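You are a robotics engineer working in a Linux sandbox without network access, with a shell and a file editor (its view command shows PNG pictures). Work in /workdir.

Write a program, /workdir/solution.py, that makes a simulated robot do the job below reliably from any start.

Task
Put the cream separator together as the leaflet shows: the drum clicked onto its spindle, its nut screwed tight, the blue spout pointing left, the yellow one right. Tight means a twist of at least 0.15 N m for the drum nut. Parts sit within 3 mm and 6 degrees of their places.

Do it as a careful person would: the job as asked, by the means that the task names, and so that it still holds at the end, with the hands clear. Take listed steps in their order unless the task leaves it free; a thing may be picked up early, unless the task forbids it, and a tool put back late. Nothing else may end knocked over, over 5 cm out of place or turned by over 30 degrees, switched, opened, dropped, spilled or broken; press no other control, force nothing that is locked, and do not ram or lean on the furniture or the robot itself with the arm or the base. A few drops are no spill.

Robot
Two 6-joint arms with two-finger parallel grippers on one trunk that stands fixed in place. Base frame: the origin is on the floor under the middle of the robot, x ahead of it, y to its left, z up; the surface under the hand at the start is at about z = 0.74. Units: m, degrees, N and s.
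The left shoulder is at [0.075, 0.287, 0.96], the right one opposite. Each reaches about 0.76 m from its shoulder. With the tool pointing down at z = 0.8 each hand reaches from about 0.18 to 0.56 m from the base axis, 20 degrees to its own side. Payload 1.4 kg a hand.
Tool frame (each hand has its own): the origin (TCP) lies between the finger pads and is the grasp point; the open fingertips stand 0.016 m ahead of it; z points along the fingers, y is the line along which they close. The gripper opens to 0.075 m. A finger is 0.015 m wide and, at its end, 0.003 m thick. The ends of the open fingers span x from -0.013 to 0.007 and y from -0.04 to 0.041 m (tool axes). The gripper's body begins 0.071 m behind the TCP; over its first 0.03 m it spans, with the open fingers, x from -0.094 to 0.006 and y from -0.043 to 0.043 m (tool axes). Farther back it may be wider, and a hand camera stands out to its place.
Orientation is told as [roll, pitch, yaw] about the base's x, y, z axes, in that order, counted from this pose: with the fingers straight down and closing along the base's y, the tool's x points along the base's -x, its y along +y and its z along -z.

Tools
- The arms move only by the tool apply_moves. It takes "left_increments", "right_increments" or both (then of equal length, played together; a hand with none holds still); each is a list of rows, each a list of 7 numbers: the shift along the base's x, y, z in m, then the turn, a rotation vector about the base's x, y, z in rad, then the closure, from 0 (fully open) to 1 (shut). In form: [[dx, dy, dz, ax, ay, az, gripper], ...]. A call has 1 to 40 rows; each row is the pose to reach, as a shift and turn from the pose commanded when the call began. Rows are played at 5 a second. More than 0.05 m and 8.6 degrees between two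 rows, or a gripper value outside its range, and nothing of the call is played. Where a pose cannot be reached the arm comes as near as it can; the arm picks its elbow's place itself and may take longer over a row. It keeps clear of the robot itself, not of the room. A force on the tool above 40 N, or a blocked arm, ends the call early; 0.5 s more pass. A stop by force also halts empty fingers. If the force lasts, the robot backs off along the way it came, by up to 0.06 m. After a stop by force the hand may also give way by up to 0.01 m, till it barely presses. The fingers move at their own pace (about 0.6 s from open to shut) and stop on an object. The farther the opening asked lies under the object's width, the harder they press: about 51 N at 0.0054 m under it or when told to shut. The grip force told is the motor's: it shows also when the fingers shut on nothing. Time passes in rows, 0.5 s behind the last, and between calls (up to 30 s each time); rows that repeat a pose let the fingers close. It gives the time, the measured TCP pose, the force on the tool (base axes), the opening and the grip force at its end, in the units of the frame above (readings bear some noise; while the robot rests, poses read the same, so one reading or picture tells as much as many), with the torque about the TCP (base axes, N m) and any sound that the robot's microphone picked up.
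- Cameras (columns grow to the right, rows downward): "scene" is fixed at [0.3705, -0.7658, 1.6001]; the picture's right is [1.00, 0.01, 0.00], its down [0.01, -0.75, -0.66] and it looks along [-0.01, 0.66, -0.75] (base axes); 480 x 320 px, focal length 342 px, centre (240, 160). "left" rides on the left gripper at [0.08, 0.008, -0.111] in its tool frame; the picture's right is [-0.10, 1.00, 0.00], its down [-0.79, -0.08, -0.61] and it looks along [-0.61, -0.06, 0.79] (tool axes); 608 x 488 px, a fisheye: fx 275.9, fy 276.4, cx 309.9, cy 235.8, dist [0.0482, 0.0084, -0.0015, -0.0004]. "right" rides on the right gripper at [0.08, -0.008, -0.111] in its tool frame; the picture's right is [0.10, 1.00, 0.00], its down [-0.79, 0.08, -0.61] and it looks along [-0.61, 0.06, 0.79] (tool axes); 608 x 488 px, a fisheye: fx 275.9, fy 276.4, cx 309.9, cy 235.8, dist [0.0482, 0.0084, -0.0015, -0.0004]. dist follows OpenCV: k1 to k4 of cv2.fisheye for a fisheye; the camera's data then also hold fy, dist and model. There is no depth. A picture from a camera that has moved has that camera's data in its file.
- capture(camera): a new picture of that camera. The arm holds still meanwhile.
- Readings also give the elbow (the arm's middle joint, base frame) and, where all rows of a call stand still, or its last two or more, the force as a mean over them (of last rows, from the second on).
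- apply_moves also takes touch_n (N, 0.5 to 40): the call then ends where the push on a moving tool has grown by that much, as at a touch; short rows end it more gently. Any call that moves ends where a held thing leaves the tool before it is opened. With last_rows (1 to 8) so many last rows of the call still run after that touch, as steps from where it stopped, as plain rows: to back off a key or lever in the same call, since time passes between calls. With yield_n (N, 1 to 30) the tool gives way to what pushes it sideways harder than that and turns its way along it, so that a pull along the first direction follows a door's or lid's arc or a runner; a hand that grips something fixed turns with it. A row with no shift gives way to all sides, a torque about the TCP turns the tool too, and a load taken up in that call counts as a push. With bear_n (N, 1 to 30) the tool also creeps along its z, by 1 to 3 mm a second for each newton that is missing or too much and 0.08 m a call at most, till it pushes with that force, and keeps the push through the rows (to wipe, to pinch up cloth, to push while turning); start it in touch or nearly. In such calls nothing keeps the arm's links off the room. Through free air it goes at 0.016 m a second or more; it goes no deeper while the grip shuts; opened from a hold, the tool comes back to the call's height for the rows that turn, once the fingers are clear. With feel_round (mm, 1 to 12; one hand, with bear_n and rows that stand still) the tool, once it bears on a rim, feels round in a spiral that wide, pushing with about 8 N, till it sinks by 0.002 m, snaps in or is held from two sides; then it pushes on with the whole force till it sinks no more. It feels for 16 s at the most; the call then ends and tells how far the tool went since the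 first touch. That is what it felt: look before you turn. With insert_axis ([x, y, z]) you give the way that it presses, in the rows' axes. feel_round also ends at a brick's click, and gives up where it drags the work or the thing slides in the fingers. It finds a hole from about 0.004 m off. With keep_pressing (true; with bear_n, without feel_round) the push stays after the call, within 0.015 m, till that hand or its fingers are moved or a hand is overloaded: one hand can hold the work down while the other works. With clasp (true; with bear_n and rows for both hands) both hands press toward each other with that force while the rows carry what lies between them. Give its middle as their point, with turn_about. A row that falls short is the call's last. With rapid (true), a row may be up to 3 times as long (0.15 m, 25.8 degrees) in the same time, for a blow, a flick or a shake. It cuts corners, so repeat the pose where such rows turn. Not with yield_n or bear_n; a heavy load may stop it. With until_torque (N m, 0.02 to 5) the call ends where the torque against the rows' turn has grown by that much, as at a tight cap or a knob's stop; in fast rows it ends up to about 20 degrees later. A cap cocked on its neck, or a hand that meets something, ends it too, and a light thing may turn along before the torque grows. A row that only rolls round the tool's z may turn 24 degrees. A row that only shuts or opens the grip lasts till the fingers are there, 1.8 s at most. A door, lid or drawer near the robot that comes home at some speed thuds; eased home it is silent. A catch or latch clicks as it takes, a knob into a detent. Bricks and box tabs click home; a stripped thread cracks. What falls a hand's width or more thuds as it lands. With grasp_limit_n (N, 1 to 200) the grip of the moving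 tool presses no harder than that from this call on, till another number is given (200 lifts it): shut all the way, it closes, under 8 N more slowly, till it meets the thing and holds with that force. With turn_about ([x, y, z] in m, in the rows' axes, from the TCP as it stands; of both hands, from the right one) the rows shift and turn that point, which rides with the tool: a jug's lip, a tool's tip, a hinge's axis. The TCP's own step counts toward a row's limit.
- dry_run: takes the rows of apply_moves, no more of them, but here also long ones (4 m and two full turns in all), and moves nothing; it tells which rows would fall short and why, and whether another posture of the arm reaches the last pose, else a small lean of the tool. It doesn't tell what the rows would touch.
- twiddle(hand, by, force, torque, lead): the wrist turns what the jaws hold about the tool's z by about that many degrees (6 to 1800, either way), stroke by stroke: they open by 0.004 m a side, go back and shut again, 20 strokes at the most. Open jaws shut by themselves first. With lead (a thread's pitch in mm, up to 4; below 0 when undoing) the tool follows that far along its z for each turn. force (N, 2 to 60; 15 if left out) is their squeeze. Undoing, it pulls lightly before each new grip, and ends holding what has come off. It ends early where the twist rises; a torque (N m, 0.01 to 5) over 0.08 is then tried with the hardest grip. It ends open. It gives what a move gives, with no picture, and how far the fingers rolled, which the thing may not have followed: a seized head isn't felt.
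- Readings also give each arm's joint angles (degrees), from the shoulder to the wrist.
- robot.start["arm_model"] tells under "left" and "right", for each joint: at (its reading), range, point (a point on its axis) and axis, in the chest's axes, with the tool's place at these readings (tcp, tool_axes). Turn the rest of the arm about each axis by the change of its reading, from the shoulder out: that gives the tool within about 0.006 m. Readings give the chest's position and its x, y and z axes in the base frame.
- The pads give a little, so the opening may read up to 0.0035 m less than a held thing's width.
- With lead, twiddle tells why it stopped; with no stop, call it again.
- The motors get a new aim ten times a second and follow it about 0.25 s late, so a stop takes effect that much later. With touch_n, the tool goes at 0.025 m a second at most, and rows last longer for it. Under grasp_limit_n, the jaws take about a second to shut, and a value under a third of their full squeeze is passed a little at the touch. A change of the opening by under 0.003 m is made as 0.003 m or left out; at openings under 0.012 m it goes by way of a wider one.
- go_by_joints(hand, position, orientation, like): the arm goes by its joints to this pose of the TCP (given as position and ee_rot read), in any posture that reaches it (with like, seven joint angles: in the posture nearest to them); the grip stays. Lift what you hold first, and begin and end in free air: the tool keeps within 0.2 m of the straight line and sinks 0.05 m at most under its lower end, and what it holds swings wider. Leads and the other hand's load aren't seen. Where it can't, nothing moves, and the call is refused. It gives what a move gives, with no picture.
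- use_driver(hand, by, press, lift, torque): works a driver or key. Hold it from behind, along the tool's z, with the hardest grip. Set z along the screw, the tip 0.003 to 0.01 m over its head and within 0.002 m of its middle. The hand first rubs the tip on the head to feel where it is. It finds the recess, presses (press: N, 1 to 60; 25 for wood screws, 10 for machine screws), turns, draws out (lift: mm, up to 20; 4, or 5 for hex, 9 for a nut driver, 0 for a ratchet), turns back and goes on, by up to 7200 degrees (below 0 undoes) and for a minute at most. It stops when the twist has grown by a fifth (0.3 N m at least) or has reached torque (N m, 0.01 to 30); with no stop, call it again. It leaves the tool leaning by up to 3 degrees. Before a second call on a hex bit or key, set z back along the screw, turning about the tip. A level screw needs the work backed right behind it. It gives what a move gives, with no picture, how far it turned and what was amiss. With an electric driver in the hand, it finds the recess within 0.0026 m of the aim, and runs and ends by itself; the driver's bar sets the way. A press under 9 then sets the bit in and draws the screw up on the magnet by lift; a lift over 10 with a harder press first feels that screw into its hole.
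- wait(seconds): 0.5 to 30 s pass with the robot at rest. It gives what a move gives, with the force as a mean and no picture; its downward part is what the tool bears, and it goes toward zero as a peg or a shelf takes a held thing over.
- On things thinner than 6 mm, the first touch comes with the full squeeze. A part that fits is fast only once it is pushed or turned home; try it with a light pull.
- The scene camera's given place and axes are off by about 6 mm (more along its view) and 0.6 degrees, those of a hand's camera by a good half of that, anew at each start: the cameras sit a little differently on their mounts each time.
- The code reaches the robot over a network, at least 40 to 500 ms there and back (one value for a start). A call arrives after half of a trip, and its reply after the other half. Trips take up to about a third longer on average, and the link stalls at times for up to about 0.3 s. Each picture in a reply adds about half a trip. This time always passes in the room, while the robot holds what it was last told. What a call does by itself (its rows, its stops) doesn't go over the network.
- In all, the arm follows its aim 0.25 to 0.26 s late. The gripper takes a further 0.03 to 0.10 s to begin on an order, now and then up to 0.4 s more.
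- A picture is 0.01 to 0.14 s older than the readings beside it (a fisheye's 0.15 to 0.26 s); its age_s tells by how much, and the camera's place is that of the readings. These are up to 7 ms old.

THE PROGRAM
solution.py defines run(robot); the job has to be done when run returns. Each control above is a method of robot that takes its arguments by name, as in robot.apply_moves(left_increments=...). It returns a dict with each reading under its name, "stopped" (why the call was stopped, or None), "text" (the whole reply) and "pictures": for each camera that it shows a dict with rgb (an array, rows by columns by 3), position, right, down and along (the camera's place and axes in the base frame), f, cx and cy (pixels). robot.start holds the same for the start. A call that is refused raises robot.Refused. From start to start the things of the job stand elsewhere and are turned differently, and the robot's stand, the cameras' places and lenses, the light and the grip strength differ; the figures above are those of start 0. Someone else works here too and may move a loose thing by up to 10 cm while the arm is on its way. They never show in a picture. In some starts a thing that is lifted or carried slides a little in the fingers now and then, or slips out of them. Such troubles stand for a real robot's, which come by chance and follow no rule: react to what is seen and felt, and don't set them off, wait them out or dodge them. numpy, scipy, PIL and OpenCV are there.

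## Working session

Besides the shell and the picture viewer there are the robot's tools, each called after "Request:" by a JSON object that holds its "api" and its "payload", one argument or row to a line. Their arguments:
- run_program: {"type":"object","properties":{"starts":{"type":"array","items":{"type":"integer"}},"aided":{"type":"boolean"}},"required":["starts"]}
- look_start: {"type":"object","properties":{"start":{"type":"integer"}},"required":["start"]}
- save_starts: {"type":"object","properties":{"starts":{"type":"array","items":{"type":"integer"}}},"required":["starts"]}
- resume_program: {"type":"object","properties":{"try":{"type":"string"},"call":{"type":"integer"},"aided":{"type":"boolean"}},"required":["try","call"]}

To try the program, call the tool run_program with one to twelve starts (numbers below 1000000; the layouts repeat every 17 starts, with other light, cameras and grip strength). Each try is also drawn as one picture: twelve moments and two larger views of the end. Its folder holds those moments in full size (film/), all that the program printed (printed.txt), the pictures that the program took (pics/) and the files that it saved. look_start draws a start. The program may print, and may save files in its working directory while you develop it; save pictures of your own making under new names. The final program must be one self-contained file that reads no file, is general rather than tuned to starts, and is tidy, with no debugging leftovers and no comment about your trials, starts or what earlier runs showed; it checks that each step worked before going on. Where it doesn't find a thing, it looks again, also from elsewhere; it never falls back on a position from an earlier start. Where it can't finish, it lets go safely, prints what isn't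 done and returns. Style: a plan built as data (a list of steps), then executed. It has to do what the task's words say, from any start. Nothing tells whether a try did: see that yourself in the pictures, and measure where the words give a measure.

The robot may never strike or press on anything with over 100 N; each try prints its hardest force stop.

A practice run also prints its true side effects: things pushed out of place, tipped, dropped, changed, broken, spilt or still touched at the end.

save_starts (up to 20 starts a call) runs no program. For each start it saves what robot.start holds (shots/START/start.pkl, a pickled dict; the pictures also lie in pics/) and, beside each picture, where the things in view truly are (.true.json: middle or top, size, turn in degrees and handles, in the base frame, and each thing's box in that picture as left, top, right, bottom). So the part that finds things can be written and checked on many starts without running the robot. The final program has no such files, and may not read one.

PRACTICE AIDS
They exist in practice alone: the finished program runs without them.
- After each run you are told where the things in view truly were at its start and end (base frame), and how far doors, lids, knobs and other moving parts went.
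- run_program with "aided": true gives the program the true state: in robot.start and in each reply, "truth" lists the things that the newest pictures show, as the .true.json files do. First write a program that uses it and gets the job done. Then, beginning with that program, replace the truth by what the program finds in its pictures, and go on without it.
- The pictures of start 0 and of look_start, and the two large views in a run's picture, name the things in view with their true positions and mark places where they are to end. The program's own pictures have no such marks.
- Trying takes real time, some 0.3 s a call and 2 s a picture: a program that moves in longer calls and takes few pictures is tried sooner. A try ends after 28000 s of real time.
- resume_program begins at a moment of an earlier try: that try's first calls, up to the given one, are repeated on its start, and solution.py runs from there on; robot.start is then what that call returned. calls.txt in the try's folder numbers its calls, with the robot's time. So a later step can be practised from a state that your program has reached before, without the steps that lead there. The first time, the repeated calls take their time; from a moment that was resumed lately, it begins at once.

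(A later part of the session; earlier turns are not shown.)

```bash
cd /workdir && sed -n 300,392p src/i_job.py; cat src/g_rig.py
```

```text
                    self.belief.slide(self.belief.held(hand), 1)
                return
        raise Trouble(f"the {hand} arm finds no clear way")

    def rise(self, hand, height):
        """Takes the tool straight up or down; at the end of the arm's reach, it leans a little or goes less far."""
        tool = self.belief.tool(hand)
        sideways = unit(np.cross(Z, tool[:3, 3] - shoulder(hand)))
        for share, lean in product((1, 0.6, 0.3), (0, -3, 3, -7, 7)):
            goal = nudged(tool, np.r_[share * height * Z, lean * DEG * sideways], tool[:3, 3])
            if joint_room(self.belief.joints_to(hand, goal)) > 0.5 * DEG:
                return self.rig.glide(hand, goal)

    def get_clear(self, hand, least=0):
        if height := max(least, self.planner.freeing_rise(hand)):
            self.rise(hand, height)

    # ---- handling

    def approach(self, thing, grasp):
        """Brings the open fingers over a grasp, and looks."""
        if not grasp:
            thing.missed = True
            raise Trouble(f"the {thing.kind} can't be gripped where it is")
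        hand, tool, self.grasp = grasp.hand, thing.pose @ grasp.pose, grasp
        self.shunned[hand].append(tool)
        self.rig.set_opening(hand, grasp.grip.opening * MM)
        self.travel(hand, self.planner.hover(hand, tool, max(50 * MM, TABLE + 95 * MM - tool[2, 3])), tool)
        self.confirm(hand, thing)

    def straddle(self, thing, grasp):
        """Lowers the open fingers round a thing."""
        rig, hand = self.rig, grasp.hand
        rig.glide(hand, shifted(thing.pose @ grasp.pose, NEAR * Z))
        self.confirm(hand, thing)
        rig.glide(hand, thing.pose @ grasp.pose, SLOW)
        for _ in range(2):
            tool = self.belief.tool(hand)[:3, 3]
            if norm(shift := (thing.pose @ grasp.pose)[:3, 3] - tool) > 1.2 * MM:
                rig.nudge(hand, tool, shift)

    def take(self, thing, grasp):
        """Grips a thing where it stands."""
        self.approach(thing, grasp)
        if any(norm((other.pose - thing.pose)[:2, 3]) < 0.3 for other in self.doubted()):
            raise Trouble("something nearby has moved")
        self.straddle(thing, grasp)
        self.rig.set_opening(grasp.hand, 0)
        if not self.holds(grasp.hand):
            thing.missed = True
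            raise Trouble(f"the fingers did not close on the {thing.kind}")
        self.shunned[grasp.hand].pop()
        self.belief.suppose(thing, thing.pose, spread(1.5, 1.5, 2.5, 2.5), grasp.hand)

    def holds(self, hand):
        width = self.grasp.grip.width * MM
        return max(width - 5 * MM, 0.5 * MM) < self.rig.width(hand) < width + 4 * MM

    def lift(self, thing, part):
        """Lifts a held thing straight off the stack or its peg, or from the table and out from under what is over it."""
        hand, pose = thing.holder, self.belief.where(thing)
        self.rig.servos[hand].mass = part.mass
        height = carry(pose, thing.body.skin(8 * MM))[:, 2].min() - TABLE
        if self.on_stack(thing):
            self.rise(hand, max(part.clear - self.lifted(thing, part), 5) * MM)
        elif height < 7 * MM:
            self.rig.move(hand, [self.belief.joints_to(hand, way) for way in self.planner.way_up(hand)], CALM)
        elif height < LIFT + 10 * MM:
            self.rise(hand, LIFT + 18 * MM - height)

    def let_go(self, hand, thing, rests_at, rise, doubt=2):
        """Opens the fingers and takes the hand away upward."""
        self.rig.set_opening(hand, self.rig.width(hand) + PLAY + 1.5 * MM)
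        self.belief.suppose(thing, rests_at, spread(doubt, doubt, doubt, 3))
        self.rig.servos[hand].mass = 0
        self.get_clear(hand, rise)

    def set_down(self, thing, stages):
        """Puts a held thing on the table, at the first of these poses that the hand can reach."""
        hand = thing.holder
        stages = (self.planner.best_spin(thing, stage, LIFT, self.rig.width(hand) + PLAY) for stage in stages)
        stage = next((stage for stage in stages if stage is not None), None)
        if stage is None:
            raise Trouble(f"the {thing.kind} can't be put down as it is held")
        self.travel(hand, shifted(stage, LIFT * Z) @ inverse(thing.pose), stage @ inverse(thing.pose))
        self.look(hand, thing)
        self.rig.glide(hand, shifted(stage, 6 * MM * Z) @ inverse(thing.pose))
        self.rig.glide(hand, shifted(stage, -2 * MM * Z) @ inverse(thing.pose), SLOW, free=False)
        self.let_go(hand, thing, self.belief.where(thing), LIFT)
        self.confirm(hand, thing)

    def fetch(self, thing, part):
        """Gets a thing into a hand that can fit it, with a change of grip on the table if need be."""


# ---------------------------------------------------------------- moving and looking

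FRICTION = np.array([0.28, 0.2, 0.25, 0.42, 0.6, 0.6]) * DEG
SCATTER = np.array([0.1, 0.2, 0.3, 0.25, 0.15, 0.15]) * DEG
STIFFNESS = np.array([80, 80, 80, 10, 10, 10])
FINE_JOINTS = [1, 3, 4]
MISHAPS = ("out of reach", "leant on something")
BRISK, CALM, SLOW = 35 * MM, 12 * MM, 4 * MM


def strides(tools):
    """How far the tool goes between poses, with a radian of turn counted as 0.3 m."""
    cosines = (np.sum(tools[..., 1:, :3, :3] * tools[..., :-1, :3, :3], axis=(-1, -2)) - 1) / 2
    return np.maximum(norm(np.diff(tools[..., :3, 3], axis=-2)), 0.3 * np.arccos(np.clip(cosines, -1, 1)))


def subdivided(hand, postures, most):
    """The postures, with as many between them as keep every stride under most."""
    postures = np.array(postures)
    while (counts := np.ceil(strides(tool_at(hand, postures)) / most + 1e-9).astype(int)).max() > 1:
        postures = np.vstack([postures[0]] + [np.linspace(a, b, n + 1)[1:] for a, b, n in zip(postures, postures[1:], counts)])
    return postures


def paced(hand, postures, pace):
    """One posture for each row along a path, easing in and out."""
    postures = subdivided(hand, postures, 10 * MM)
    along = np.r_[0, np.cumsum(strides(tool_at(hand, postures)) + 1e-9)]
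    marks = [along[-1]]
    while marks[-1] > 0:
        marks.append(marks[-1] - min(pace, 0.8 * MM + 0.6 * (along[-1] - marks[-1]), 5 * MM + 0.4 * marks[-1]))
    return np.stack([np.interp(marks[::-1], along, column) for column in postures.T], 1)


class Servo:
    """Learns how far each joint trails its command: by a drift, by the load, and by friction when it moves."""

    def __init__(self, hand):
        self.hand, self.mass = hand, 0.0
        self.drift, self.scale = np.zeros(6), np.ones(6)
        self.covariance = np.tile(np.diag([0.2 * DEG, 0.2]) ** 2, (6, 1, 1))

    def loads(self, joints):
        """The held weight's torques, and the friction as an angle; it grows with what a joint bears."""
        tool, points, axes = linkage(self.hand, joints)
        held = np.cross(axes, tool[:3, 3] - points)[:, 2] * 9.81 * self.mass
        return held, FRICTION + 0.17 * np.abs(held - weight_torques(tool, points, axes)) / STIFFNESS

    def friction(self, joints):
        return self.scale * self.loads(joints)[1]

    def trail(self, joints, directions=0):
        held, friction = self.loads(joints)
        return self.drift + held / STIFFNESS + directions * self.scale * friction

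    def doubt(self, angle):
        self.covariance[:, 0, 0] += angle**2

    def learn(self, joints, directions, trail):
        surprise = np.clip(trail - self.trail(joints, directions), -3 * SCATTER, 3 * SCATTER)
        for j in np.flatnonzero(directions):
            terms = np.array([1, directions[j] * self.loads(joints)[1][j]])
            shared = self.covariance[j] @ terms
            gain = shared / (terms @ shared + SCATTER[j] ** 2)
            self.drift[j] += gain[0] * surprise[j]
            self.scale[j] = np.clip(self.scale[j] + gain[1] * surprise[j], 0.3, 2.5)
            self.covariance[j] += np.diag([0.03 * DEG, 0.02]) ** 2 - np.outer(gain, shared)


class Rig:
    """The robot: moves that make up for the joints' friction, and pictures that go into the belief."""

    sounds = ""

    def __init__(self, robot, kinds):
        self.robot, self.belief = robot, Belief(kinds)
        self.servos = {hand: Servo(hand) for hand in SIDE}
        self.closure = {hand: 0.0 for hand in SIDE}
        self.commands = {hand: self.read_joints(robot.start, hand) for hand in SIDE}
        self.take(robot.start)

    @staticmethod
    def read_joints(reply, hand):
        rotation = Rotation.from_euler("xyz", reply[hand + "_ee_rot"], degrees=True).as_matrix()
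        return joints_for(hand, frame(reply[hand + "_position"], rotation @ DOWN))

    def take(self, reply):
        self.reply = reply
        self.sounds += "".join(line for line in reply["text"].splitlines() if line.startswith("heard"))
        joints = {hand: self.read_joints(reply, hand) for hand in SIDE}
        self.belief.follow({hand: Reading(joints[hand], self.commands[hand] - joints[hand], reply[hand + "_width"])
                            for hand in SIDE})

    def joints(self, hand):
        return self.belief.readings[hand].joints

    def width(self, hand):
        return self.belief.readings[hand].width

    def anchor(self, hand):
        """Gives the arm a command that is known exactly, where it stands."""
        tool = tool_at(hand, self.joints(hand))
        angles = Rotation.from_matrix(tool[:3, :3] @ DOWN).as_euler("xyz", degrees=True)
        reply = self.robot.go_by_joints(hand=hand, position=tool[:3, 3].tolist(), orientation=angles.tolist())
        self.commands[hand] = self.joints(hand)
        self.take(reply)

    def rows(self, hand, commands):
        """Joint commands as rows, with turns that run on past half a circle."""
        start, rows = tool_at(hand, self.commands[hand]), [np.zeros(7)]
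        for tool in tool_at(hand, commands):
            row = np.r_[difference(tool, start), self.closure[hand]]
            if norm(row[3:6] - rows[-1][3:6]) > np.pi:
                row[3:6] -= 2 * np.pi * unit(row[3:6])
            rows.append(row)
        return np.array(rows[1:])

    def play(self, hand, commands, **options):
        """Sends joint commands, in as few calls as their number and their turns allow."""
        commands = subdivided(hand, np.vstack([self.commands[hand], commands]), 42 * MM)[1:]
        while len(commands):
            rows = self.rows(hand, commands[:40])
            count = 1 + np.cumprod(norm(np.diff(rows[:, 3:6], axis=0)) < 8.5 * DEG).sum()
            reply = self.robot.apply_moves(**{hand + "_increments": rows[:count].tolist()}, **options)
            self.commands[hand], commands = commands[count - 1], commands[count:]
            self.take(reply)
            if why := reply["stopped"] or next((words for words in MISHAPS if words in reply["text"]), None):
                self.anchor(hand)
                raise Trouble(f"the {hand} arm was stopped: {why}")

    def move(self, hand, postures, pace, free=True):
        """Takes the joints' readings through these postures, then eases the command so that they rest."""
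        servo = self.servos[hand]
        path = paced(hand, np.vstack([self.joints(hand), postures]), pace)
        steps = np.diff(path, axis=0)
        directions = np.sign(steps) * (np.abs(steps).sum(0) > 0.05 * DEG)
        commands = np.array([joints + servo.trail(joints, way) for joints, way in zip(path[1:], directions)])
        start = self.joints(hand)
        self.play(hand, np.vstack([commands, commands[-1], path[-1] + servo.trail(path[-1])]))
        servo.doubt(0.008 * min(norm(path[-1] - start), 0.6))
        if free:
            steady = np.cumprod(directions[::-1] == directions[-1], axis=0)[::-1]
            beyond = (self.joints(hand) - path[-1]) * directions[-1]
            telling = (beyond < -2 * SCATTER) | (np.abs(np.sum(steps * steady, axis=0)) > 2 * SCATTER)
            servo.learn(path[-1], directions[-1] * telling, commands[-1] - self.joints(hand))

    def postures_to(self, hand, tool):
        """The postures along a straight line from where the tool is."""
        start = self.belief.tool(hand)
        count = int(strides(np.array([start, tool]))[0] / (15 * MM)) + 1
        postures = np.array([self.belief.joints_to(hand, blend(start, tool, (i + 1) / count)) for i in range(count)])
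        if joint_room(postures).min() < min(0, joint_room(self.joints(hand)) - 0.2 * DEG):
            raise Trouble(f"the {hand} arm can't reach")
        return postures

    def glide(self, hand, tool, pace=CALM, free=True):
        self.move(hand, self.postures_to(hand, tool), pace, free)

    def urge(self, hand, goal, axes, within):
        """Brings the tool near a goal against a light drag, by aiming past it along these axes."""
        aim = goal
        for _ in range(4):
            self.glide(hand, aim, SLOW, free=False)
            short = (goal - self.belief.tool(hand))[:3, 3] @ axes
            if norm(short) < within:
                break
            aim = shifted(aim, axes @ np.clip(short, -6 * MM, 6 * MM))

    def nudge(self, hand, point, shift, free=True):
        """Shifts a point that rides with the tool by shoulder and wrist alone: few joints, little error."""
        change = np.zeros(6)
        change[FINE_JOINTS] = np.linalg.solve(point_slopes(hand, self.joints(hand), point)[:, FINE_JOINTS], shift)
        if np.abs(change).max() > 4 * DEG or joint_room(self.joints(hand) + change) < 0:
            self.glide(hand, shifted(self.belief.tool(hand), shift), SLOW, free)
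        else:
            self.move(hand, [self.joints(hand) + change], SLOW, free)

    def sinking(self, hand, point, depth):
        """The shoulder's turn that lowers a point riding with the tool, and the point's shift with it."""
        slope = point_slopes(hand, self.joints(hand), point)[:, 1]
        return np.eye(6)[1] * depth / -slope[2], slope * depth / -slope[2]

    def swing(self, hand, point, shift):
        """The wrist's turn that shifts a point riding with the tool sideways."""
        slopes = point_slopes(hand, self.joints(hand), point)
        return np.r_[0, 0, 0, np.linalg.solve(slopes[:2, 3:5], shift[:2]), 0]

    def rub(self, hand, point, shift, reach, depth=5 * MM):
        """Bears lightly on a rim, and sweeps a point to and fro round a place so that it drops into a hole there."""
        joints = self.joints(hand)
        slopes, friction = point_slopes(hand, joints, point), self.servos[hand].friction(joints)
        levers, force = norm(slopes[:2].T), depth * STIFFNESS[1] / slopes[2, 1] ** 2
        middle = joints + self.servos[hand].trail(joints) + self.swing(hand, point, shift) - force * slopes[2] / STIFFNESS
        slow = np.interp(np.arange(37), [0, 3, 14, 34, 36], [0, 0, 1, -1, -1])
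        commands = np.tile(middle, (37, 1))
        commands[:, 1] += friction[1]
        commands[:, 3] += slow * reach / levers[3] + np.sign(np.diff(slow, prepend=0)) * friction[3]
        commands[:, 4] += np.resize([0, 1, 0, -1], 37) * (reach / levers[4] + friction[4] + 0.5 * force * levers[4] / STIFFNESS[4])
        self.play(hand, np.vstack([commands, middle]))

    def press(self, hand, tool, force):
        """Pushes down from about this pose, by winding up the soft joints, and eases off again."""
        joints = self.belief.joints_to(hand, tool)
        wind = point_slopes(hand, joints, tool_at(hand, joints)[:3, 3]).T @ (-force * Z) / STIFFNESS
        rising = np.linspace(0, 1, int(force / 3.5) + 2)
        self.play(hand, joints + self.servos[hand].trail(joints) + np.r_[rising, 1, rising[::-1]][:, None] * wind)

    def wind(self, hand, tools):
        """Takes a tool that grips something through these poses; gives the twist about z that holds it back."""
        path = np.array([self.belief.joints_to(hand, tool) for tool in tools])
        commands = [joints + self.servos[hand].trail(joints, way) for joints, way in zip(path[1:], np.sign(np.diff(path, axis=0)))]
        self.play(hand, np.array(commands + commands[-1:]))
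        upright = linkage(hand, path[-1])[2][:, 2]
        return upright @ (self.joints(hand) - path[-1]) / np.sum(upright**2 / STIFFNESS)

    def reaches(self, hand, postures):
        """Whether the robot itself finds this path in reach and clear of its own body."""
        postures = subdivided(hand, np.vstack([self.joints(hand), postures]), 60 * MM)[1:]
        some = np.unique(np.linspace(0, len(postures) - 1, 40).astype(int))
        return "fall short" not in self.robot.dry_run(**{hand + "_increments": self.rows(hand, postures[some]).tolist()})["text"]

    def set_opening(self, hand, opening, force=200):
        self.closure[hand] = float(np.clip(1 - opening / OPEN, 0, 1))
        self.play(hand, np.tile(self.commands[hand], (3, 1)), grasp_limit_n=force)

    def picture(self, hand):
        return Picture(self.robot.capture(camera=hand)["pictures"][hand], hand, self.belief.readings)
```

```bash
cd /workdir && cat src/h_planning.py
```

```text
# ---------------------------------------------------------------- planning


@dataclass(frozen=True)
class Grip:
    """A way to pinch a part, in mm: across its axis (radius 0), by its wall, or by the two faces of a flange."""

    radius: float
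    heights: tuple
    width: float
    opening: float
    cost: float = 0.0
    flange: bool = False


GRIPS = {
    "drum bottom": [Grip(0, (48, 57, 66), 13.2, 30), Grip(0, (2.5, 0.5), 56, 70, 0.5), Grip(21, (8.2,), 16.3, 32, 0.6, True)],
    "cone disc": [Grip(0, (1, 2.5, 4), 56, 72)],
    "top disc": [Grip(0, (1, 2.5, 4), 56, 72)],
    "drum hood": [Grip(0, (18, 24), 66, 75)],
    "drum nut": [Grip(0, (9, 11, 13), 30, 45)],
    "skim spout": [Grip(53.4, (34, 38), 3.2, 21)],
    "cream spout": [Grip(53.4, (32, 38), 3.2, 21)],
    "float chamber": [Grip(53.5, (20, 24), 3, 21)],
    "milk float": [Grip(0, (11, 13, 15, 17), 56, 69)],
    "milk tank": [Grip(83.4, (80, 85), 3.5, 21)],
    "tank stopper": [Grip(0, (107, 111), 21.2, 39)],
}
NOZZLE_GRIP = Grip(0, (), 17, 35)
NOZZLE_ROOT = 26 * MM  # so far to either side of a nozzle, a finger would meet its thick root
PAD = np.array([-1, 0, 8]) * MM
PLAY = 10 * MM
NEAR, LIFT = 14 * MM, 40 * MM
SAFE_HEIGHT = TABLE + 110 * MM
SPINS = np.array([frame(rotation=rotation) for rotation in about(2, np.arange(36) * 10 * DEG)])
GRIPPER_BODY = np.array([[x, y, z] for z in (-71, -101) for x in (6.4, -94) for y in (-46, 46)]) * MM
GRIPPER_BALLS = np.array([[-44, 0, -125, 44], [-44, 0, -165, 46], [56, 0, -125, 18], [25, 0, -125, 18],
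                          [84, 0, -122, 25]]) * MM
WHOLE_HAND = np.array([0, 0, -40, 70]) * MM


@lru_cache(None)
def gripper_balls(opening):
    """Balls that cover the gripper with some margin, as rows of centre and radius in the tool frame."""
    blocks = [(finger, margin) for wedge, counts, margin in zip(FINGER_WEDGES, ((6, 4, 2), (5, 5, 2), (2, 6, 2)), (0, 1, 2))
              for finger in both_fingers(solid(wedge, counts), opening)] + [(solid(GRIPPER_BODY, (2, 7, 6)), 2)]
    return np.vstack([np.c_[points, np.full(len(points), margin * MM)] for points, margin in blocks] + [GRIPPER_BALLS])


def arm_balls(hand, postures, riding):
    """Centres and radii of the balls of an arm, with those that ride on its tool, for an array of postures."""
    tools, points, axes = linkage(hand, postures)
    forearm = [points[:, 3] + share * (points[:, 2] - points[:, 3]) for share in (0, 0.25, 0.5, 0.75, 1)]
    wrist_motor = points[:, 4] + 72 * MM * SIDE[hand] * axes[:, 4]
    centres = riding[:, :3] @ tools[:, :3, :3].transpose(0, 2, 1) + tools[:, None, :3, 3]
    return np.hstack([centres, np.stack(forearm + [wrist_motor], 1)]), np.r_[riding[:, 3], [50 * MM] * 5, 45 * MM]


@lru_cache(None)
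def grasps(kind, grip):
    """Tool poses in the part's frame that fit this grip, at every tilt about the closing line, and their costs."""
    body, poses, costs = SHAPES[kind][0], [], []
    finger = np.vstack([solid(wedge, (12, 8, 2)) for wedge in FINGER_WEDGES[:2]])
    by_wall = grip.radius and not grip.flange
    balls = gripper_balls(grip.width * MM + (PLAY if by_wall else 3 * MM))
    for rank, height in enumerate(grip.heights):
        for tilt in (np.arange(-30, 31, 15) if grip.flange else np.arange(-170, 181, 10)) * DEG:
            for yaw in (0, np.pi) if grip.radius else (0,):
                rotation = turn(-90 * DEG * grip.flange * X) @ pointing(yaw, tilt)
                pose = frame(np.array([0, grip.radius, height]) * MM - rotation @ PAD, rotation)
                if by_wall:
                    inside = carry(pose, finger)
                    inside = inside[inside[:, 2] < body.height, 0]
                    pose = shifted(pose, -(inside.min() + inside.max()) / 2 * X)
                if (body.gap(carry(pose, balls[:, :3])) - balls[:, 3]).min() > 0:
                    poses.append(pose)
                    costs.append(grip.cost + 0.12 * rank + 1.5 * np.tanh(((tilt - 12 * DEG) / (55 * DEG)) ** 2))
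    return np.array(poses), np.array(costs)


def squared(pose):
    """The pose spun about its own axis so that its y is level; upright poses stay as they are."""
    axis = pose[:3, 2]
    if abs(axis[2]) > 0.995:
        return pose
    level_y = unit(np.cross(Z, axis))
    return frame(pose[:3, 3], np.stack([np.cross(level_y, axis), level_y, axis], 1))


@dataclass
class Grasp:
    """Which hand takes a thing, with the tool's pose in the thing's frame, and where it is to go from there."""

    cost: float
    hand: str
    grip: Grip
    pose: np.ndarray
    stage: np.ndarray = None


class Planner:
    """Grasps and paths. Postures here are true joint angles, not readings."""

    def __init__(self, belief, room, shunned):
        self.belief, self.room, self.shunned = belief, room, shunned

    def posture(self, hand):
        return joints_for(hand, self.belief.tool(hand))

    def room_left(self, hand, postures):
        return joint_room(self.belief.read_as(hand, postures))

    def riding(self, hand):
        """The balls of the gripper as it is now, and of what it holds."""
        balls, thing = [gripper_balls(round(self.belief.readings[hand].width, 3))], self.belief.held(hand)
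        for shape, pose in thing.bodies(thing.pose) if thing else ():
            points = carry(pose, shape.skin(max(8 * MM, shape.reach / 5)))
            balls.append(np.c_[points, np.zeros(len(points))])
        return np.vstack(balls)

    def gaps(self, hand, postures, riding, bodies):
        """For each posture, how far each of the arm's balls is from the room and these bodies."""
        centres, radii = arm_balls(hand, postures, riding)
        return self.room.gap(centres.reshape(-1, 3), bodies).reshape(centres.shape[:2]) - radii

    def clearance(self, hand, postures, riding, bodies):
        """How far the arm is from the room and these bodies, and from its stand as the robot itself reckons it."""
        centres, radii = arm_balls(hand, self.belief.read_as(hand, postures), riding)
        to_stand = stand_gap(centres) - radii - 3 * MM
        return np.minimum(self.gaps(hand, postures, riding, bodies).min(1), to_stand.min(1))

    def stance_costs(self, hand, tools, opening, bodies, rise):
        """What it costs to come straight down by rise to each tool pose: infinite if it can't be done."""
        shape, tools = tools.shape[:-2], tools.reshape(-1, 4, 4)
        low, high = joints_for(hand, tools), joints_for(hand, frame(rise * Z) @ tools)
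        room = np.minimum(self.room_left(hand, low), self.room_left(hand, high))
        some = np.flatnonzero((room > 4 * DEG) & (tools[:, 2, 2] < 0.3) & (np.abs(high - low).max(1) < 50 * DEG))
        clear = np.full(len(tools), np.inf)
        for share in (0, 0.3, 0.65, 1):
            postures = joints_for(hand, frame(share * rise * Z) @ tools[some])
            found = self.clearance(hand, postures, gripper_balls(round(opening, 3)), bodies)
            clear[some] = np.minimum(clear[some], found)
            some, found = some[found > 0.5 * MM], found[found > 0.5 * MM]
        costs = np.full(len(tools), np.inf)
        costs[some] = (np.maximum(1 - clear[some] / (4 * MM), 0) ** 2 + np.maximum(1 - found / (14 * MM), 0) ** 2
                       + 2 * np.maximum(1 - room[some] / (20 * DEG), 0) ** 2
                       + 0.4 * ((low[some, 4] - np.pi / 2) / (45 * DEG)) ** 2 + 0.15 * (low[some, 5] / (90 * DEG)) ** 2
                       + np.maximum(1 - (low[some, 2] - 25 * DEG) / (50 * DEG), 0) ** 2
                       + np.maximum(low[some, 0] / (15 * DEG) - 3.5, 0) ** 2)
        eyes = (frame(LIFT * Z) @ tools @ MOUNT[hand])[:, :3, 3]
        costs += behind_stand(eyes, tools[:, :3, 3] - 15 * MM * Z)
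        for tool in self.shunned[hand]:
            costs += 1.5 * np.maximum(1 - strides(np.stack(np.broadcast_arrays(tools, tool), 1))[:, 0] / 0.12, 0)
        return costs.reshape(shape)

    def options(self, thing, pose, others, rise=None, useful=None):
        """For each hand and grip, the costs by spin and grasp of taking the thing at this pose among other bodies.

        With rise, they are those of bringing it down there by so much and letting go.
        """
        bodies, table = others + thing.bodies(pose), {}
        for hand in SIDE:
            for grip in GRIPS[thing.kind]:
                local, _ = grasps(thing.kind, grip)
                some = np.isfinite(useful[hand, grip]).any(0) if useful else np.ones(len(local), bool)
                opening = min(grip.width * MM + PLAY, OPEN) if rise else grip.opening * MM
                table[hand, grip] = np.full((len(SPINS), len(local)), np.inf)
                table[hand, grip][:, some] = self.stance_costs(hand, pose @ SPINS[:, None] @ local[some], opening, bodies, rise or LIFT)
                if thing.kind in SPOUTS:
                    pads = SPINS[:, None] @ local @ np.r_[PAD, 1]
                    table[hand, grip][(pads[..., 0] > 0) & (np.abs(pads[..., 1]) < NOZZLE_ROOT)] = np.inf
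        return table

    @staticmethod
    def match(thing, taking, leaving):
        """The best grasp that serves at both ends; a part without a nozzle may arrive at any spin."""
        best = None
        for (hand, grip), costs in taking.items():
            local, own = grasps(thing.kind, grip)
            costs = costs + own + (leaving[hand, grip] if thing.kind in SPOUTS else leaving[hand, grip].min(0))
            spin, which = np.unravel_index(costs.argmin(), costs.shape)
            if costs[spin, which] < (best.cost if best else np.inf):
                best = Grasp(costs[spin, which], hand, grip, SPINS[spin] @ local[which])
        return best

    def stages(self, thing):
        """Poses on free parts of the table at which the thing could be put down to be gripped anew."""
        places = level(TABLE + 13 * MM)
        free = self.room.gap(places + 40 * MM * Z, self.belief.bodies(but=thing)) > 40 * MM
        free &= (self.room.to_edge.ravel() > thing.body.reach + 20 * MM) & (self.room.beside_board(places) > thing.body.reach + 5 * MM)
        for other in self.belief.known():
            if other is not thing and not other.holder:
                free &= norm((places - carry(other.pose, other.middle))[:, :2]) > other.body.reach + thing.body.reach + 10 * MM
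        places = places[free & (places[:, 0] > 0.24)]
        awkward = np.minimum(*(np.abs(norm((places - shoulder(hand))[:, :2]) - 0.38) for hand in SIDE))
        awkward += 0.4 * norm(places - self.belief.where(thing)[:3, 3])
        rests = [rest for rest in thing.body.rests() if rest[0] == 0 or thing.kind in ("drum bottom", "tank stopper") and rest[0] > 80 * DEG]
        for i in leaders(places, -awkward, 0.07, 8):
            for tilt, height in rests[thing.kind == "tank stopper":]:
                for yaw in RANDOM.permutation(8) * 45 * DEG if tilt or thing.kind in SPOUTS else (0,):
                    rotation = turn(yaw * Z) @ turn(tilt * Y)
                    pose = frame([*(places[i] - rotation @ thing.middle)[:2], TABLE + height], rotation)
                    skin = np.vstack([carry(place, shape.skin(10 * MM)) for shape, place in thing.bodies(pose)])
                    skin[:, 2] = np.maximum(skin[:, 2], TABLE + 9 * MM)
                    if self.room.gap(skin, self.belief.bodies(but=thing)).min() > 8 * MM:
                        yield pose

    def steepest(self, thing):
        """The grasp that best lets a hand push an upright thing down."""
        table = self.options(thing, thing.pose, self.belief.bodies(but=thing))
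        return self.match(thing, {(hand, grip): costs + 8 * (1 + grasps(thing.kind, grip)[0][:, 2, 2])
                                  for (hand, grip), costs in table.items()}, table)

    def fork(self, thing):
        """The grasp that best puts the fingers on either side of a spout's nozzle."""
        pad = carry(NOZZLE.place, 0.9 * NOZZLE.height * Z)
        rotations = [turn(roll * DEG * X) @ pointing(yaw * DEG, pitch * DEG)
                     for roll in (0, -25, 25) for yaw in (0, 180) for pitch in range(-60, 61, 15)]
        poses = np.array([frame(pad - rotation @ PAD, rotation) for rotation in rotations])
        opening, bodies = NOZZLE_GRIP.opening * MM, self.belief.bodies()
        costs = {hand: self.stance_costs(hand, thing.pose @ poses, opening, bodies, LIFT) + np.abs(poses[:, 2, 1])
                 for hand in SIDE}
        hand = min(SIDE, key=lambda hand: costs[hand].min())
        if np.isfinite(costs[hand].min()):
            return Grasp(costs[hand].min(), hand, NOZZLE_GRIP, poses[costs[hand].argmin()])

    def transfer(self, thing, goal, rise, later=None):
        """The best grasp to bring a thing to its goal, directly or by way of a stage on the table.

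        With later, the bodies as they will stand by then, only the way to a stage is taken now.
        """
        start, now = thing.pose if thing.kind in SPOUTS else squared(thing.pose), self.belief.bodies(but=thing)
        here, leaving = self.options(thing, start, now), self.options(thing, goal, later or now, rise)
        best, found = self.match(thing, self.options(thing, start, later) if later else here, leaving), 0
        detour = 0.3 if later else 1.8
        for stage in self.stages(thing) if not best or best.cost > detour + 2 else ():
            first = self.match(thing, here, self.options(thing, stage, now, LIFT, here))
            second = first and self.match(thing, self.options(thing, stage, later or now, useful=leaving), leaving)
            if second:
                first.cost = max(first.cost, second.cost) + 0.1 * second.cost + detour
                first.stage = stage @ inverse(start) @ thing.pose
                best, found = first if not best or first.cost < best.cost else best, found + 1
            if found >= 8 and best.cost < detour + 1.5 + 0.08 * found:
                break
        if best:
            best.pose = inverse(thing.pose) @ start @ best.pose
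        return best

    def best_spin(self, thing, goal, rise, opening):
        """The goal, spun about its axis to where the hand that holds the thing gets there best."""
        goals = goal @ (SPINS[:1] if thing.kind in SPOUTS else SPINS)
        bodies = self.belief.bodies(but=thing)
        costs = self.stance_costs(thing.holder, goals @ inverse(thing.pose), opening, bodies, rise)
        return goals[costs.argmin()] if np.isfinite(costs.min()) else None

    def freeing_rise(self, hand):
        """How far the hand had best rise to get clear of what is close under it or its load."""
        heights = np.arange(13) * 5 * MM
        _, clear = self.clearance_at(hand, self.belief.tool(hand), heights[:, None] * Z)
        count = np.cumprod(clear > min(clear[0] - 2 * MM, 4 * MM)).sum()
        return heights[np.argmax((np.minimum(clear, 16 * MM) - 0.12 * heights)[:count])]

    def free_views(self, hand, tools):
        """Which of these tool poses the open hand can take with room to spare."""
        postures = joints_for(hand, tools)
        clear = self.clearance(hand, postures, gripper_balls(OPEN), self.belief.bodies())
        return (clear > 22 * MM) & (self.room_left(hand, postures) > 5 * DEG) & (tools[:, 2, 3] > SAFE_HEIGHT + 15 * MM)

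    def viewpoints(self, thing, place):
        """A few hands and tool poses that show a place well, each from another side."""
        marks = place + about(2, np.arange(9) * 40 * DEG) @ X * np.resize([5, 15, 60], 9)[:, None] * MM
        views, eyes, merits, screens = [], [], [], self.belief.screens(thing)
        for hand in SIDE:
            rotations = [pointing(heading(place - shoulder(hand)) + aside * DEG, pitch * DEG)
                         for aside in range(-75, 76, 25) for pitch in (-15, 5, 25, 45)]
            tools = np.array([frame(place - rotation @ [0.01, 0, distance], rotation)
                              for rotation in rotations for distance in (0.15, 0.2, 0.26, 0.33)])
            for tool in tools[self.free_views(hand, tools)]:
                eye = carry(tool, MOUNT[hand][:3, 3])
                hidden = behind_stand(eye, marks) | hidden_by(screens, eye, marks)
                views.append((hand, tool))
                eyes.append(eye)
                merits.append(-hidden.mean() - 2 * norm(eye - place) - 0.2 * (1 + tool[2, 2]))
        return [views[i] for i in leaders(np.array(eyes), np.array(merits), 0.09, 3)]

    def longest_arc(self, hand, tool, centre):
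        """The widest span of turns about the upright through centre that the tool can make, as its two ends."""
        angles = np.arange(-24, 25) * 5 * DEG
        postures = joints_for(hand, np.array([nudged(tool, np.r_[np.zeros(5), angle], centre) for angle in angles]))
        good = (self.room_left(hand, postures) > 8 * DEG) & (postures[:, 2] > 55 * DEG) & (np.abs(postures[:, 5]) < 95 * DEG)
        good &= self.clearance(hand, postures, GRIPPER_BALLS, self.belief.bodies()) > 10 * MM
        back, forth = (np.cumprod(side).sum() for side in (good[24::-1], good[24:]))
        return -5 * DEG * max(back - 1, 0), 5 * DEG * max(forth - 1, 0)

    def clearance_at(self, hand, tool, shifts):
        """The postures of a hand at these shifts from a tool pose, and how clear it is there with its load."""
        postures = joints_for(hand, np.array([shifted(tool, shift) for shift in shifts]))
        bodies = self.belief.bodies(but=self.belief.held(hand))
        return postures, self.clearance(hand, postures, self.riding(hand), bodies)

    def hover(self, hand, tool, height, low=NEAR):
        """A pose about so high over another; aside or lower if something is close on the way up from low."""
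        asides = np.vstack([np.zeros(3)] + [about(2, np.arange(8) * 45 * DEG) @ X * reach for reach in (0.02, 0.045, 0.075)])
        ends = np.vstack([asides + height * Z, asides + (LIFT if height > LIFT else height / 2) * Z])
        costs = 4 * norm(ends - height * Z)
        for share in (0.25, 0.5, 0.75, 1):
            postures, clear = self.clearance_at(hand, tool, (1 - share) * low * Z + share * ends)
            costs += np.maximum(1 - clear / (share * 20 * MM), 0) ** 2 + np.maximum(2 - clear / MM, 0)
            costs += np.maximum(1 - self.room_left(hand, postures) / (4 * DEG), 0) * 20
        return shifted(tool, ends[costs.argmin()])

    def way_up(self, hand):
        """Two poses that lift a load off the table: straight up as far as there is headroom, then into the clear."""
        tool, lows = self.belief.tool(hand), np.array([NEAR, 9 * MM, 5 * MM])
        low = lows[np.minimum(self.clearance_at(hand, tool, lows[:, None] * Z)[1], 4 * MM).argmax()]
        return shifted(tool, low * Z), self.hover(hand, tool, LIFT, low)

    def judge(self, hand, paths, riding):
        """Lengths of paths, costs for going close or low, and how much clearer they are than they must be."""
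        centres, radii = arm_balls(hand, paths.reshape(-1, 6), riding)
        bodies = self.belief.bodies(but=self.belief.held(hand))
        clear = self.clearance(hand, paths.reshape(-1, 6), riding, bodies).reshape(paths.shape[:2])
        others, other_radii = arm_balls(OTHER[hand], self.posture(OTHER[hand])[None], np.vstack([GRIPPER_BALLS, WHOLE_HAND]))
        apart = norm(centres[:, ::6, None] - others) - radii[::6, None] - other_radii
        clear = np.minimum(clear, apart.min((1, 2)).reshape(clear.shape))
        low, tools = (centres[..., 2] - radii).min(1).reshape(clear.shape), tool_at(hand, paths)
        steps = strides(tools)
        along = np.c_[np.zeros(len(paths)), steps.cumsum(1)]

        def funnel(values, most, slope, from_start, to_end):
            return np.minimum(most, np.minimum(values[:, :1] + slope * from_start, values[:, -1:] + slope * to_end))

        ends = along, along[:, -1:] - along
        floor = funnel(low, SAFE_HEIGHT, 2, *(norm((tools - tools[:, [i]])[..., :2, 3]) for i in (0, -1)))
        room = self.room_left(hand, paths)
        cramped = np.maximum(funnel(room, 6 * DEG, 1, *ends) - room, 0)
        pain = ((np.maximum(funnel(clear, 25 * MM, 0.4, *ends) - clear, 0) / (3.5 * MM)) ** 2
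                + (np.maximum(floor - low, 0) / (14 * MM)) ** 2 + (cramped / (0.5 * DEG)) ** 2)
        spare = np.minimum(clear - funnel(clear - 2 * MM, 9 * MM, 0.08, *ends), 0.1 * (3 * DEG - cramped))
        return along[:, -1], np.sum((pain[:, 1:] + pain[:, :-1]) / 2 * steps, axis=1), spare.min(1)

    def paths(self, hand, tool):
        """Clear paths to a tool pose, as their postures after the start.

        Three poses on the way are shifted about till the path is good. Most trials are judged by a
        few of the balls only; those that a full check finds too close are added to them.
        """
        start, riding = self.belief.tool(hand), self.riding(hand)
        ends, bodies = joints_for(hand, np.array([start, tool])), self.belief.bodies(but=self.belief.held(hand))
        watched = (riding[:, 3] > 10 * MM) | (RANDOM.random(len(riding)) < 0.12)

        def corners(twists):
            first, last = (joints_for(hand, np.array([nudged(pose, twist, pose[:3, 3]) for twist in twists[:, i]]))
                           for pose, i in ((start, 0), (tool, 2)))
            middle = [nudged(pose, twist, pose[:3, 3]) for pose, twist in zip(tool_at(hand, (first + last) / 2), twists[:, 1])]
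            return np.stack(np.broadcast_arrays(ends[0], first, joints_for(hand, np.array(middle)), last, ends[1]), 1)

        def sampled(vias):
            legs = strides(tool_at(hand, vias))[:, None] + 1e-9
            marks = legs.sum(2, keepdims=True) * np.sin(np.linspace(0, np.pi / 2, 41))[:, None] ** 2
            return ends[0] + np.clip((marks - legs.cumsum(2)) / legs + 1, 0, 1) @ np.diff(vias, axis=1)

        def watch(path):
            gaps = self.gaps(hand, path, riding, bodies)[:, :len(riding)]
            watched[gaps.argmin(1)[gaps.min(1) < 20 * MM]] = True

        watch(ends)
        twists = np.zeros((32, 3, 6))
        twists[..., 2] = [(a, b, c) for a in (0, 0.03, 0.07, 0.12) for b in (0, 0.05) for c in (0, 0.03, 0.07, 0.12)]
        seeds = twists
        for attempt in range(120):
            vias = corners(twists)
            lengths, pains, spares = self.judge(hand, sampled(vias), riding[watched])
            order, allowed = np.argsort(lengths + pains + (spares < 0)), 0.03 * 1.25**attempt
            if spares[order[0]] > 0 and pains[order[0]] < allowed:
                path = subdivided(hand, vias[order[0]], 10 * MM)
                _, pain, spare = self.judge(hand, path[None], riding)
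                if spare[0] > 0 and pain[0] < 2 * allowed:
                    yield path[1:]
                    order = order[::-1]
                watch(path)
            sizes = RANDOM.choice([0, 0, 0.3, 1, 2.5], (21, 3, 1)) * ([20 * MM] * 3 + [5 * DEG] * 3)
            varied = np.repeat(twists[order[:3]], 7, 0) + sizes * RANDOM.normal(size=(21, 3, 6))
            twists = np.vstack([twists[order[:3]], varied, RANDOM.permutation(seeds)[:4]])
```

```bash
cd /workdir && awk '/CHECKPOINT 9 /,/\[389/' runs/054_start45/trace.txt | cut -c1-260 | head -150
```

```text
[287 566] CHECKPOINT 9 call 287
[287 566] TAKE drum nut right cost0.3 w30 tilt10 h21 [ 446.4 -130.5  760.3] [24.  45.3 92.5 30.6 91.6  2.5] 
[291 574] look r base.76 nut.79  | nut [  94.  -112.1   -0.4] tilt[-2.   0.2] yaw1
[293 578] look r base.68 nut.76  | nut [  94.  -112.1   -0.4] tilt[-1.9  0.2] yaw1
[295 582]   grip 0->28.8 50.3N
[297 584] look r base.75 nut.62  | nut [  93.9 -112.3   39. ] tilt[-0.8  1.1] yaw1
[299 589]   move 35.0 err [-0.7  0.3 -1.5] [ -0.9   0.2 187.4] tilt[0.3 0.1] yaw20 F [-0.6 -0.8 -2. ]
[300 589] look r base.70 nut.65  | nut [ -0.1   0.1 186.9] tilt[ 0.5 -0.5] yaw20
[301 591]   move 4.0 err [ 0.4 -0.5 -0. ] [  1.2  -0.1 187. ] tilt[ 0.2 -0.5] yaw20 F [1.2 1.  0.3]
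[302 592]   move 4.0 err [ 0.3 -0.3  0. ] [  0.8   0.4 187. ] tilt[ 0.3 -0.6] yaw20 F [ 1.4  0.8 -0.2]
[303 595]   move 4.0 err [0.2 0.2 6.1] [ -0.2  -0.4 176.2] tilt[1.4 0.6] yaw20 F [-0.9 -0.5  0.1]
[304 603]   RUB [ -0.4   0.1 176.2] tilt[1.4 0.6] yaw20
[305 611]   RUB [  1.1   0.9 172.3] tilt[1.5 0.8] yaw20
[306 613]   move 12.0 err [1.1 0.8 9.9] [  1.3   1.3 172.7] tilt[-0.9 -0.8] yaw20 F [1.4 1.3 3.5]
[307 617]   wind -90 twist 0.10 T 0.06 
[310 627] look r base.73 nut.73  | nut [ -0.3   0.1 173.4] tilt[ 1.3 -1.1] yaw0
[311 629]   grip 0->28.8 11.2N
[312 636]   wind -180 twist 0.13 T 0.06 
[315 645] look r base.73 nut.80  | nut [ -0.3   0.2 172.6] tilt[ 1.4 -1.1] yaw0
[316 648]   grip 0->28.5 13.9N
[317 654]   wind -180 twist 0.13 T 0.06 
[320 663] look r base.73 nut.74  | nut [ -0.3   0.2 171.7] tilt[ 1.4 -1. ] yaw0
[321 666]   grip 0->28.8 13.5N
[322 672]   wind -180 twist 0.20 T 0.11 
[325 682] look r base.73 nut.81  | nut [ -0.2   0.2 170.8] tilt[ 1.5 -1.1] yaw0
[326 684]   grip 0->28.5 12.9N
[327 690]   wind -180 twist 0.12 T 0.09 
[330 700] look r base.73 nut.77  | nut [ -0.2   0.2 169.9] tilt[ 1.5 -1. ] yaw0
[331 702]   grip 0->28.5 13.1N
[332 708]   wind -180 twist 0.19 T 0.05 
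[335 719] look r base.74 nut.75  | nut [ -0.2   0.1 169.1] tilt[ 1.4 -0.9] yaw0
[336 721]   grip 0->28.5 13.1N
[337 727]   wind -180 twist 0.17 T 0.06 
[340 737] look r base.74 nut.74  | nut [ -0.1   0.  168.2] tilt[ 1.4 -0.9] yaw0
[341 739]   grip 0->28.5 13.0N
[342 746]   wind -180 twist 0.16 T 0.07 
[345 755] look r base.73 nut.74  | nut [ -0.1  -0.1 167.4] tilt[ 1.3 -0.8] yaw0
[346 758]   grip 0->28.5 12.6N
[347 764]   wind -180 twist 0.15 T 0.06 
[350 774] look r base.75 nut.77  | nut [  0.   -0.1 166.6] tilt[ 1.2 -0.8] yaw0
[351 776]   grip 0->28.5 12.7N
[352 782]   wind -180 twist 0.14 T 0.08 
[355 792] look r base.74 nut.78  | nut [  0.   -0.1 165.7] tilt[ 1.2 -0.8] yaw-0
[356 795]   grip 0->28.5 14.0N
[357 801]   wind -180 twist 0.17 T 0.08 
[360 810] look r base.74 nut.81  | nut [  0.   -0.1 164.8] tilt[ 1.2 -0.7] yaw-0
[361 813]   grip 0->28.5 14.0N
[362 819]   wind -180 twist 0.09 T 0.08 
[365 829] look r base.75 nut.77  | nut [ -0.1  -0.1 163.9] tilt[ 1.3 -0.8] yaw-0
[366 831]   grip 0->28.2 28.7N
[367 832]   wind -14 twist 0.08 T 0.09 
[368 834]   wind -14 twist 0.17 T 0.06 
[369 835]   wind -14 twist 0.20 T 0.09 
[370 836]   wind -14 twist 0.18 T 0.06 
[371 837]   wind -14 twist 0.14 T 0.08 
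[372 838]   wind -14 twist 0.14 T 0.06 
[373 840]   wind -14 twist 0.30 T 0.3 
[374 841]   wind -14 twist 0.49 T 0.4 
[375 842] NOTE right hand out of reach, approached as far as the arm can: row 1 (row 1: the arm can't take that pose from this posture; short by 0.0 m and 3.0 degrees)
[376 843] PRINT drum nut: the right arm was stopped: out of reach
[377 845] TAKE drum nut right cost0.4 w30 tilt10 h17 [353.3 -19.8 920.5] [43.  31.5 77.  62.1 89.1  2.9] 
[381 852] look r base.67 nut.60  | nut [ -0.2   0.1 163.7] tilt[ 1.2 -0.7] yaw-0
[383 854] look r base.70 nut.70  | nut [ -0.2   0.1 163.6] tilt[ 1.1 -0.7] yaw-0
[385 859]   grip 0->28.5 49.5N
[386 862]   wind -90 twist 0.56 T 0.47 
[387 864] NOTE right hand out of reach, approached as far as the arm can: row 1 (row 1: the arm can't take that pose from this posture; short by 0.0 m and 3.0 degrees)
[388 865] PRINT drum nut: the right arm was stopped: out of reach
[389 868] TAKE drum nut right cost0.3 w30 tilt10 h17 [353.  -19.5 921. ] [43.7 31.1 77.5 61.6 90.6  3.3] 
```

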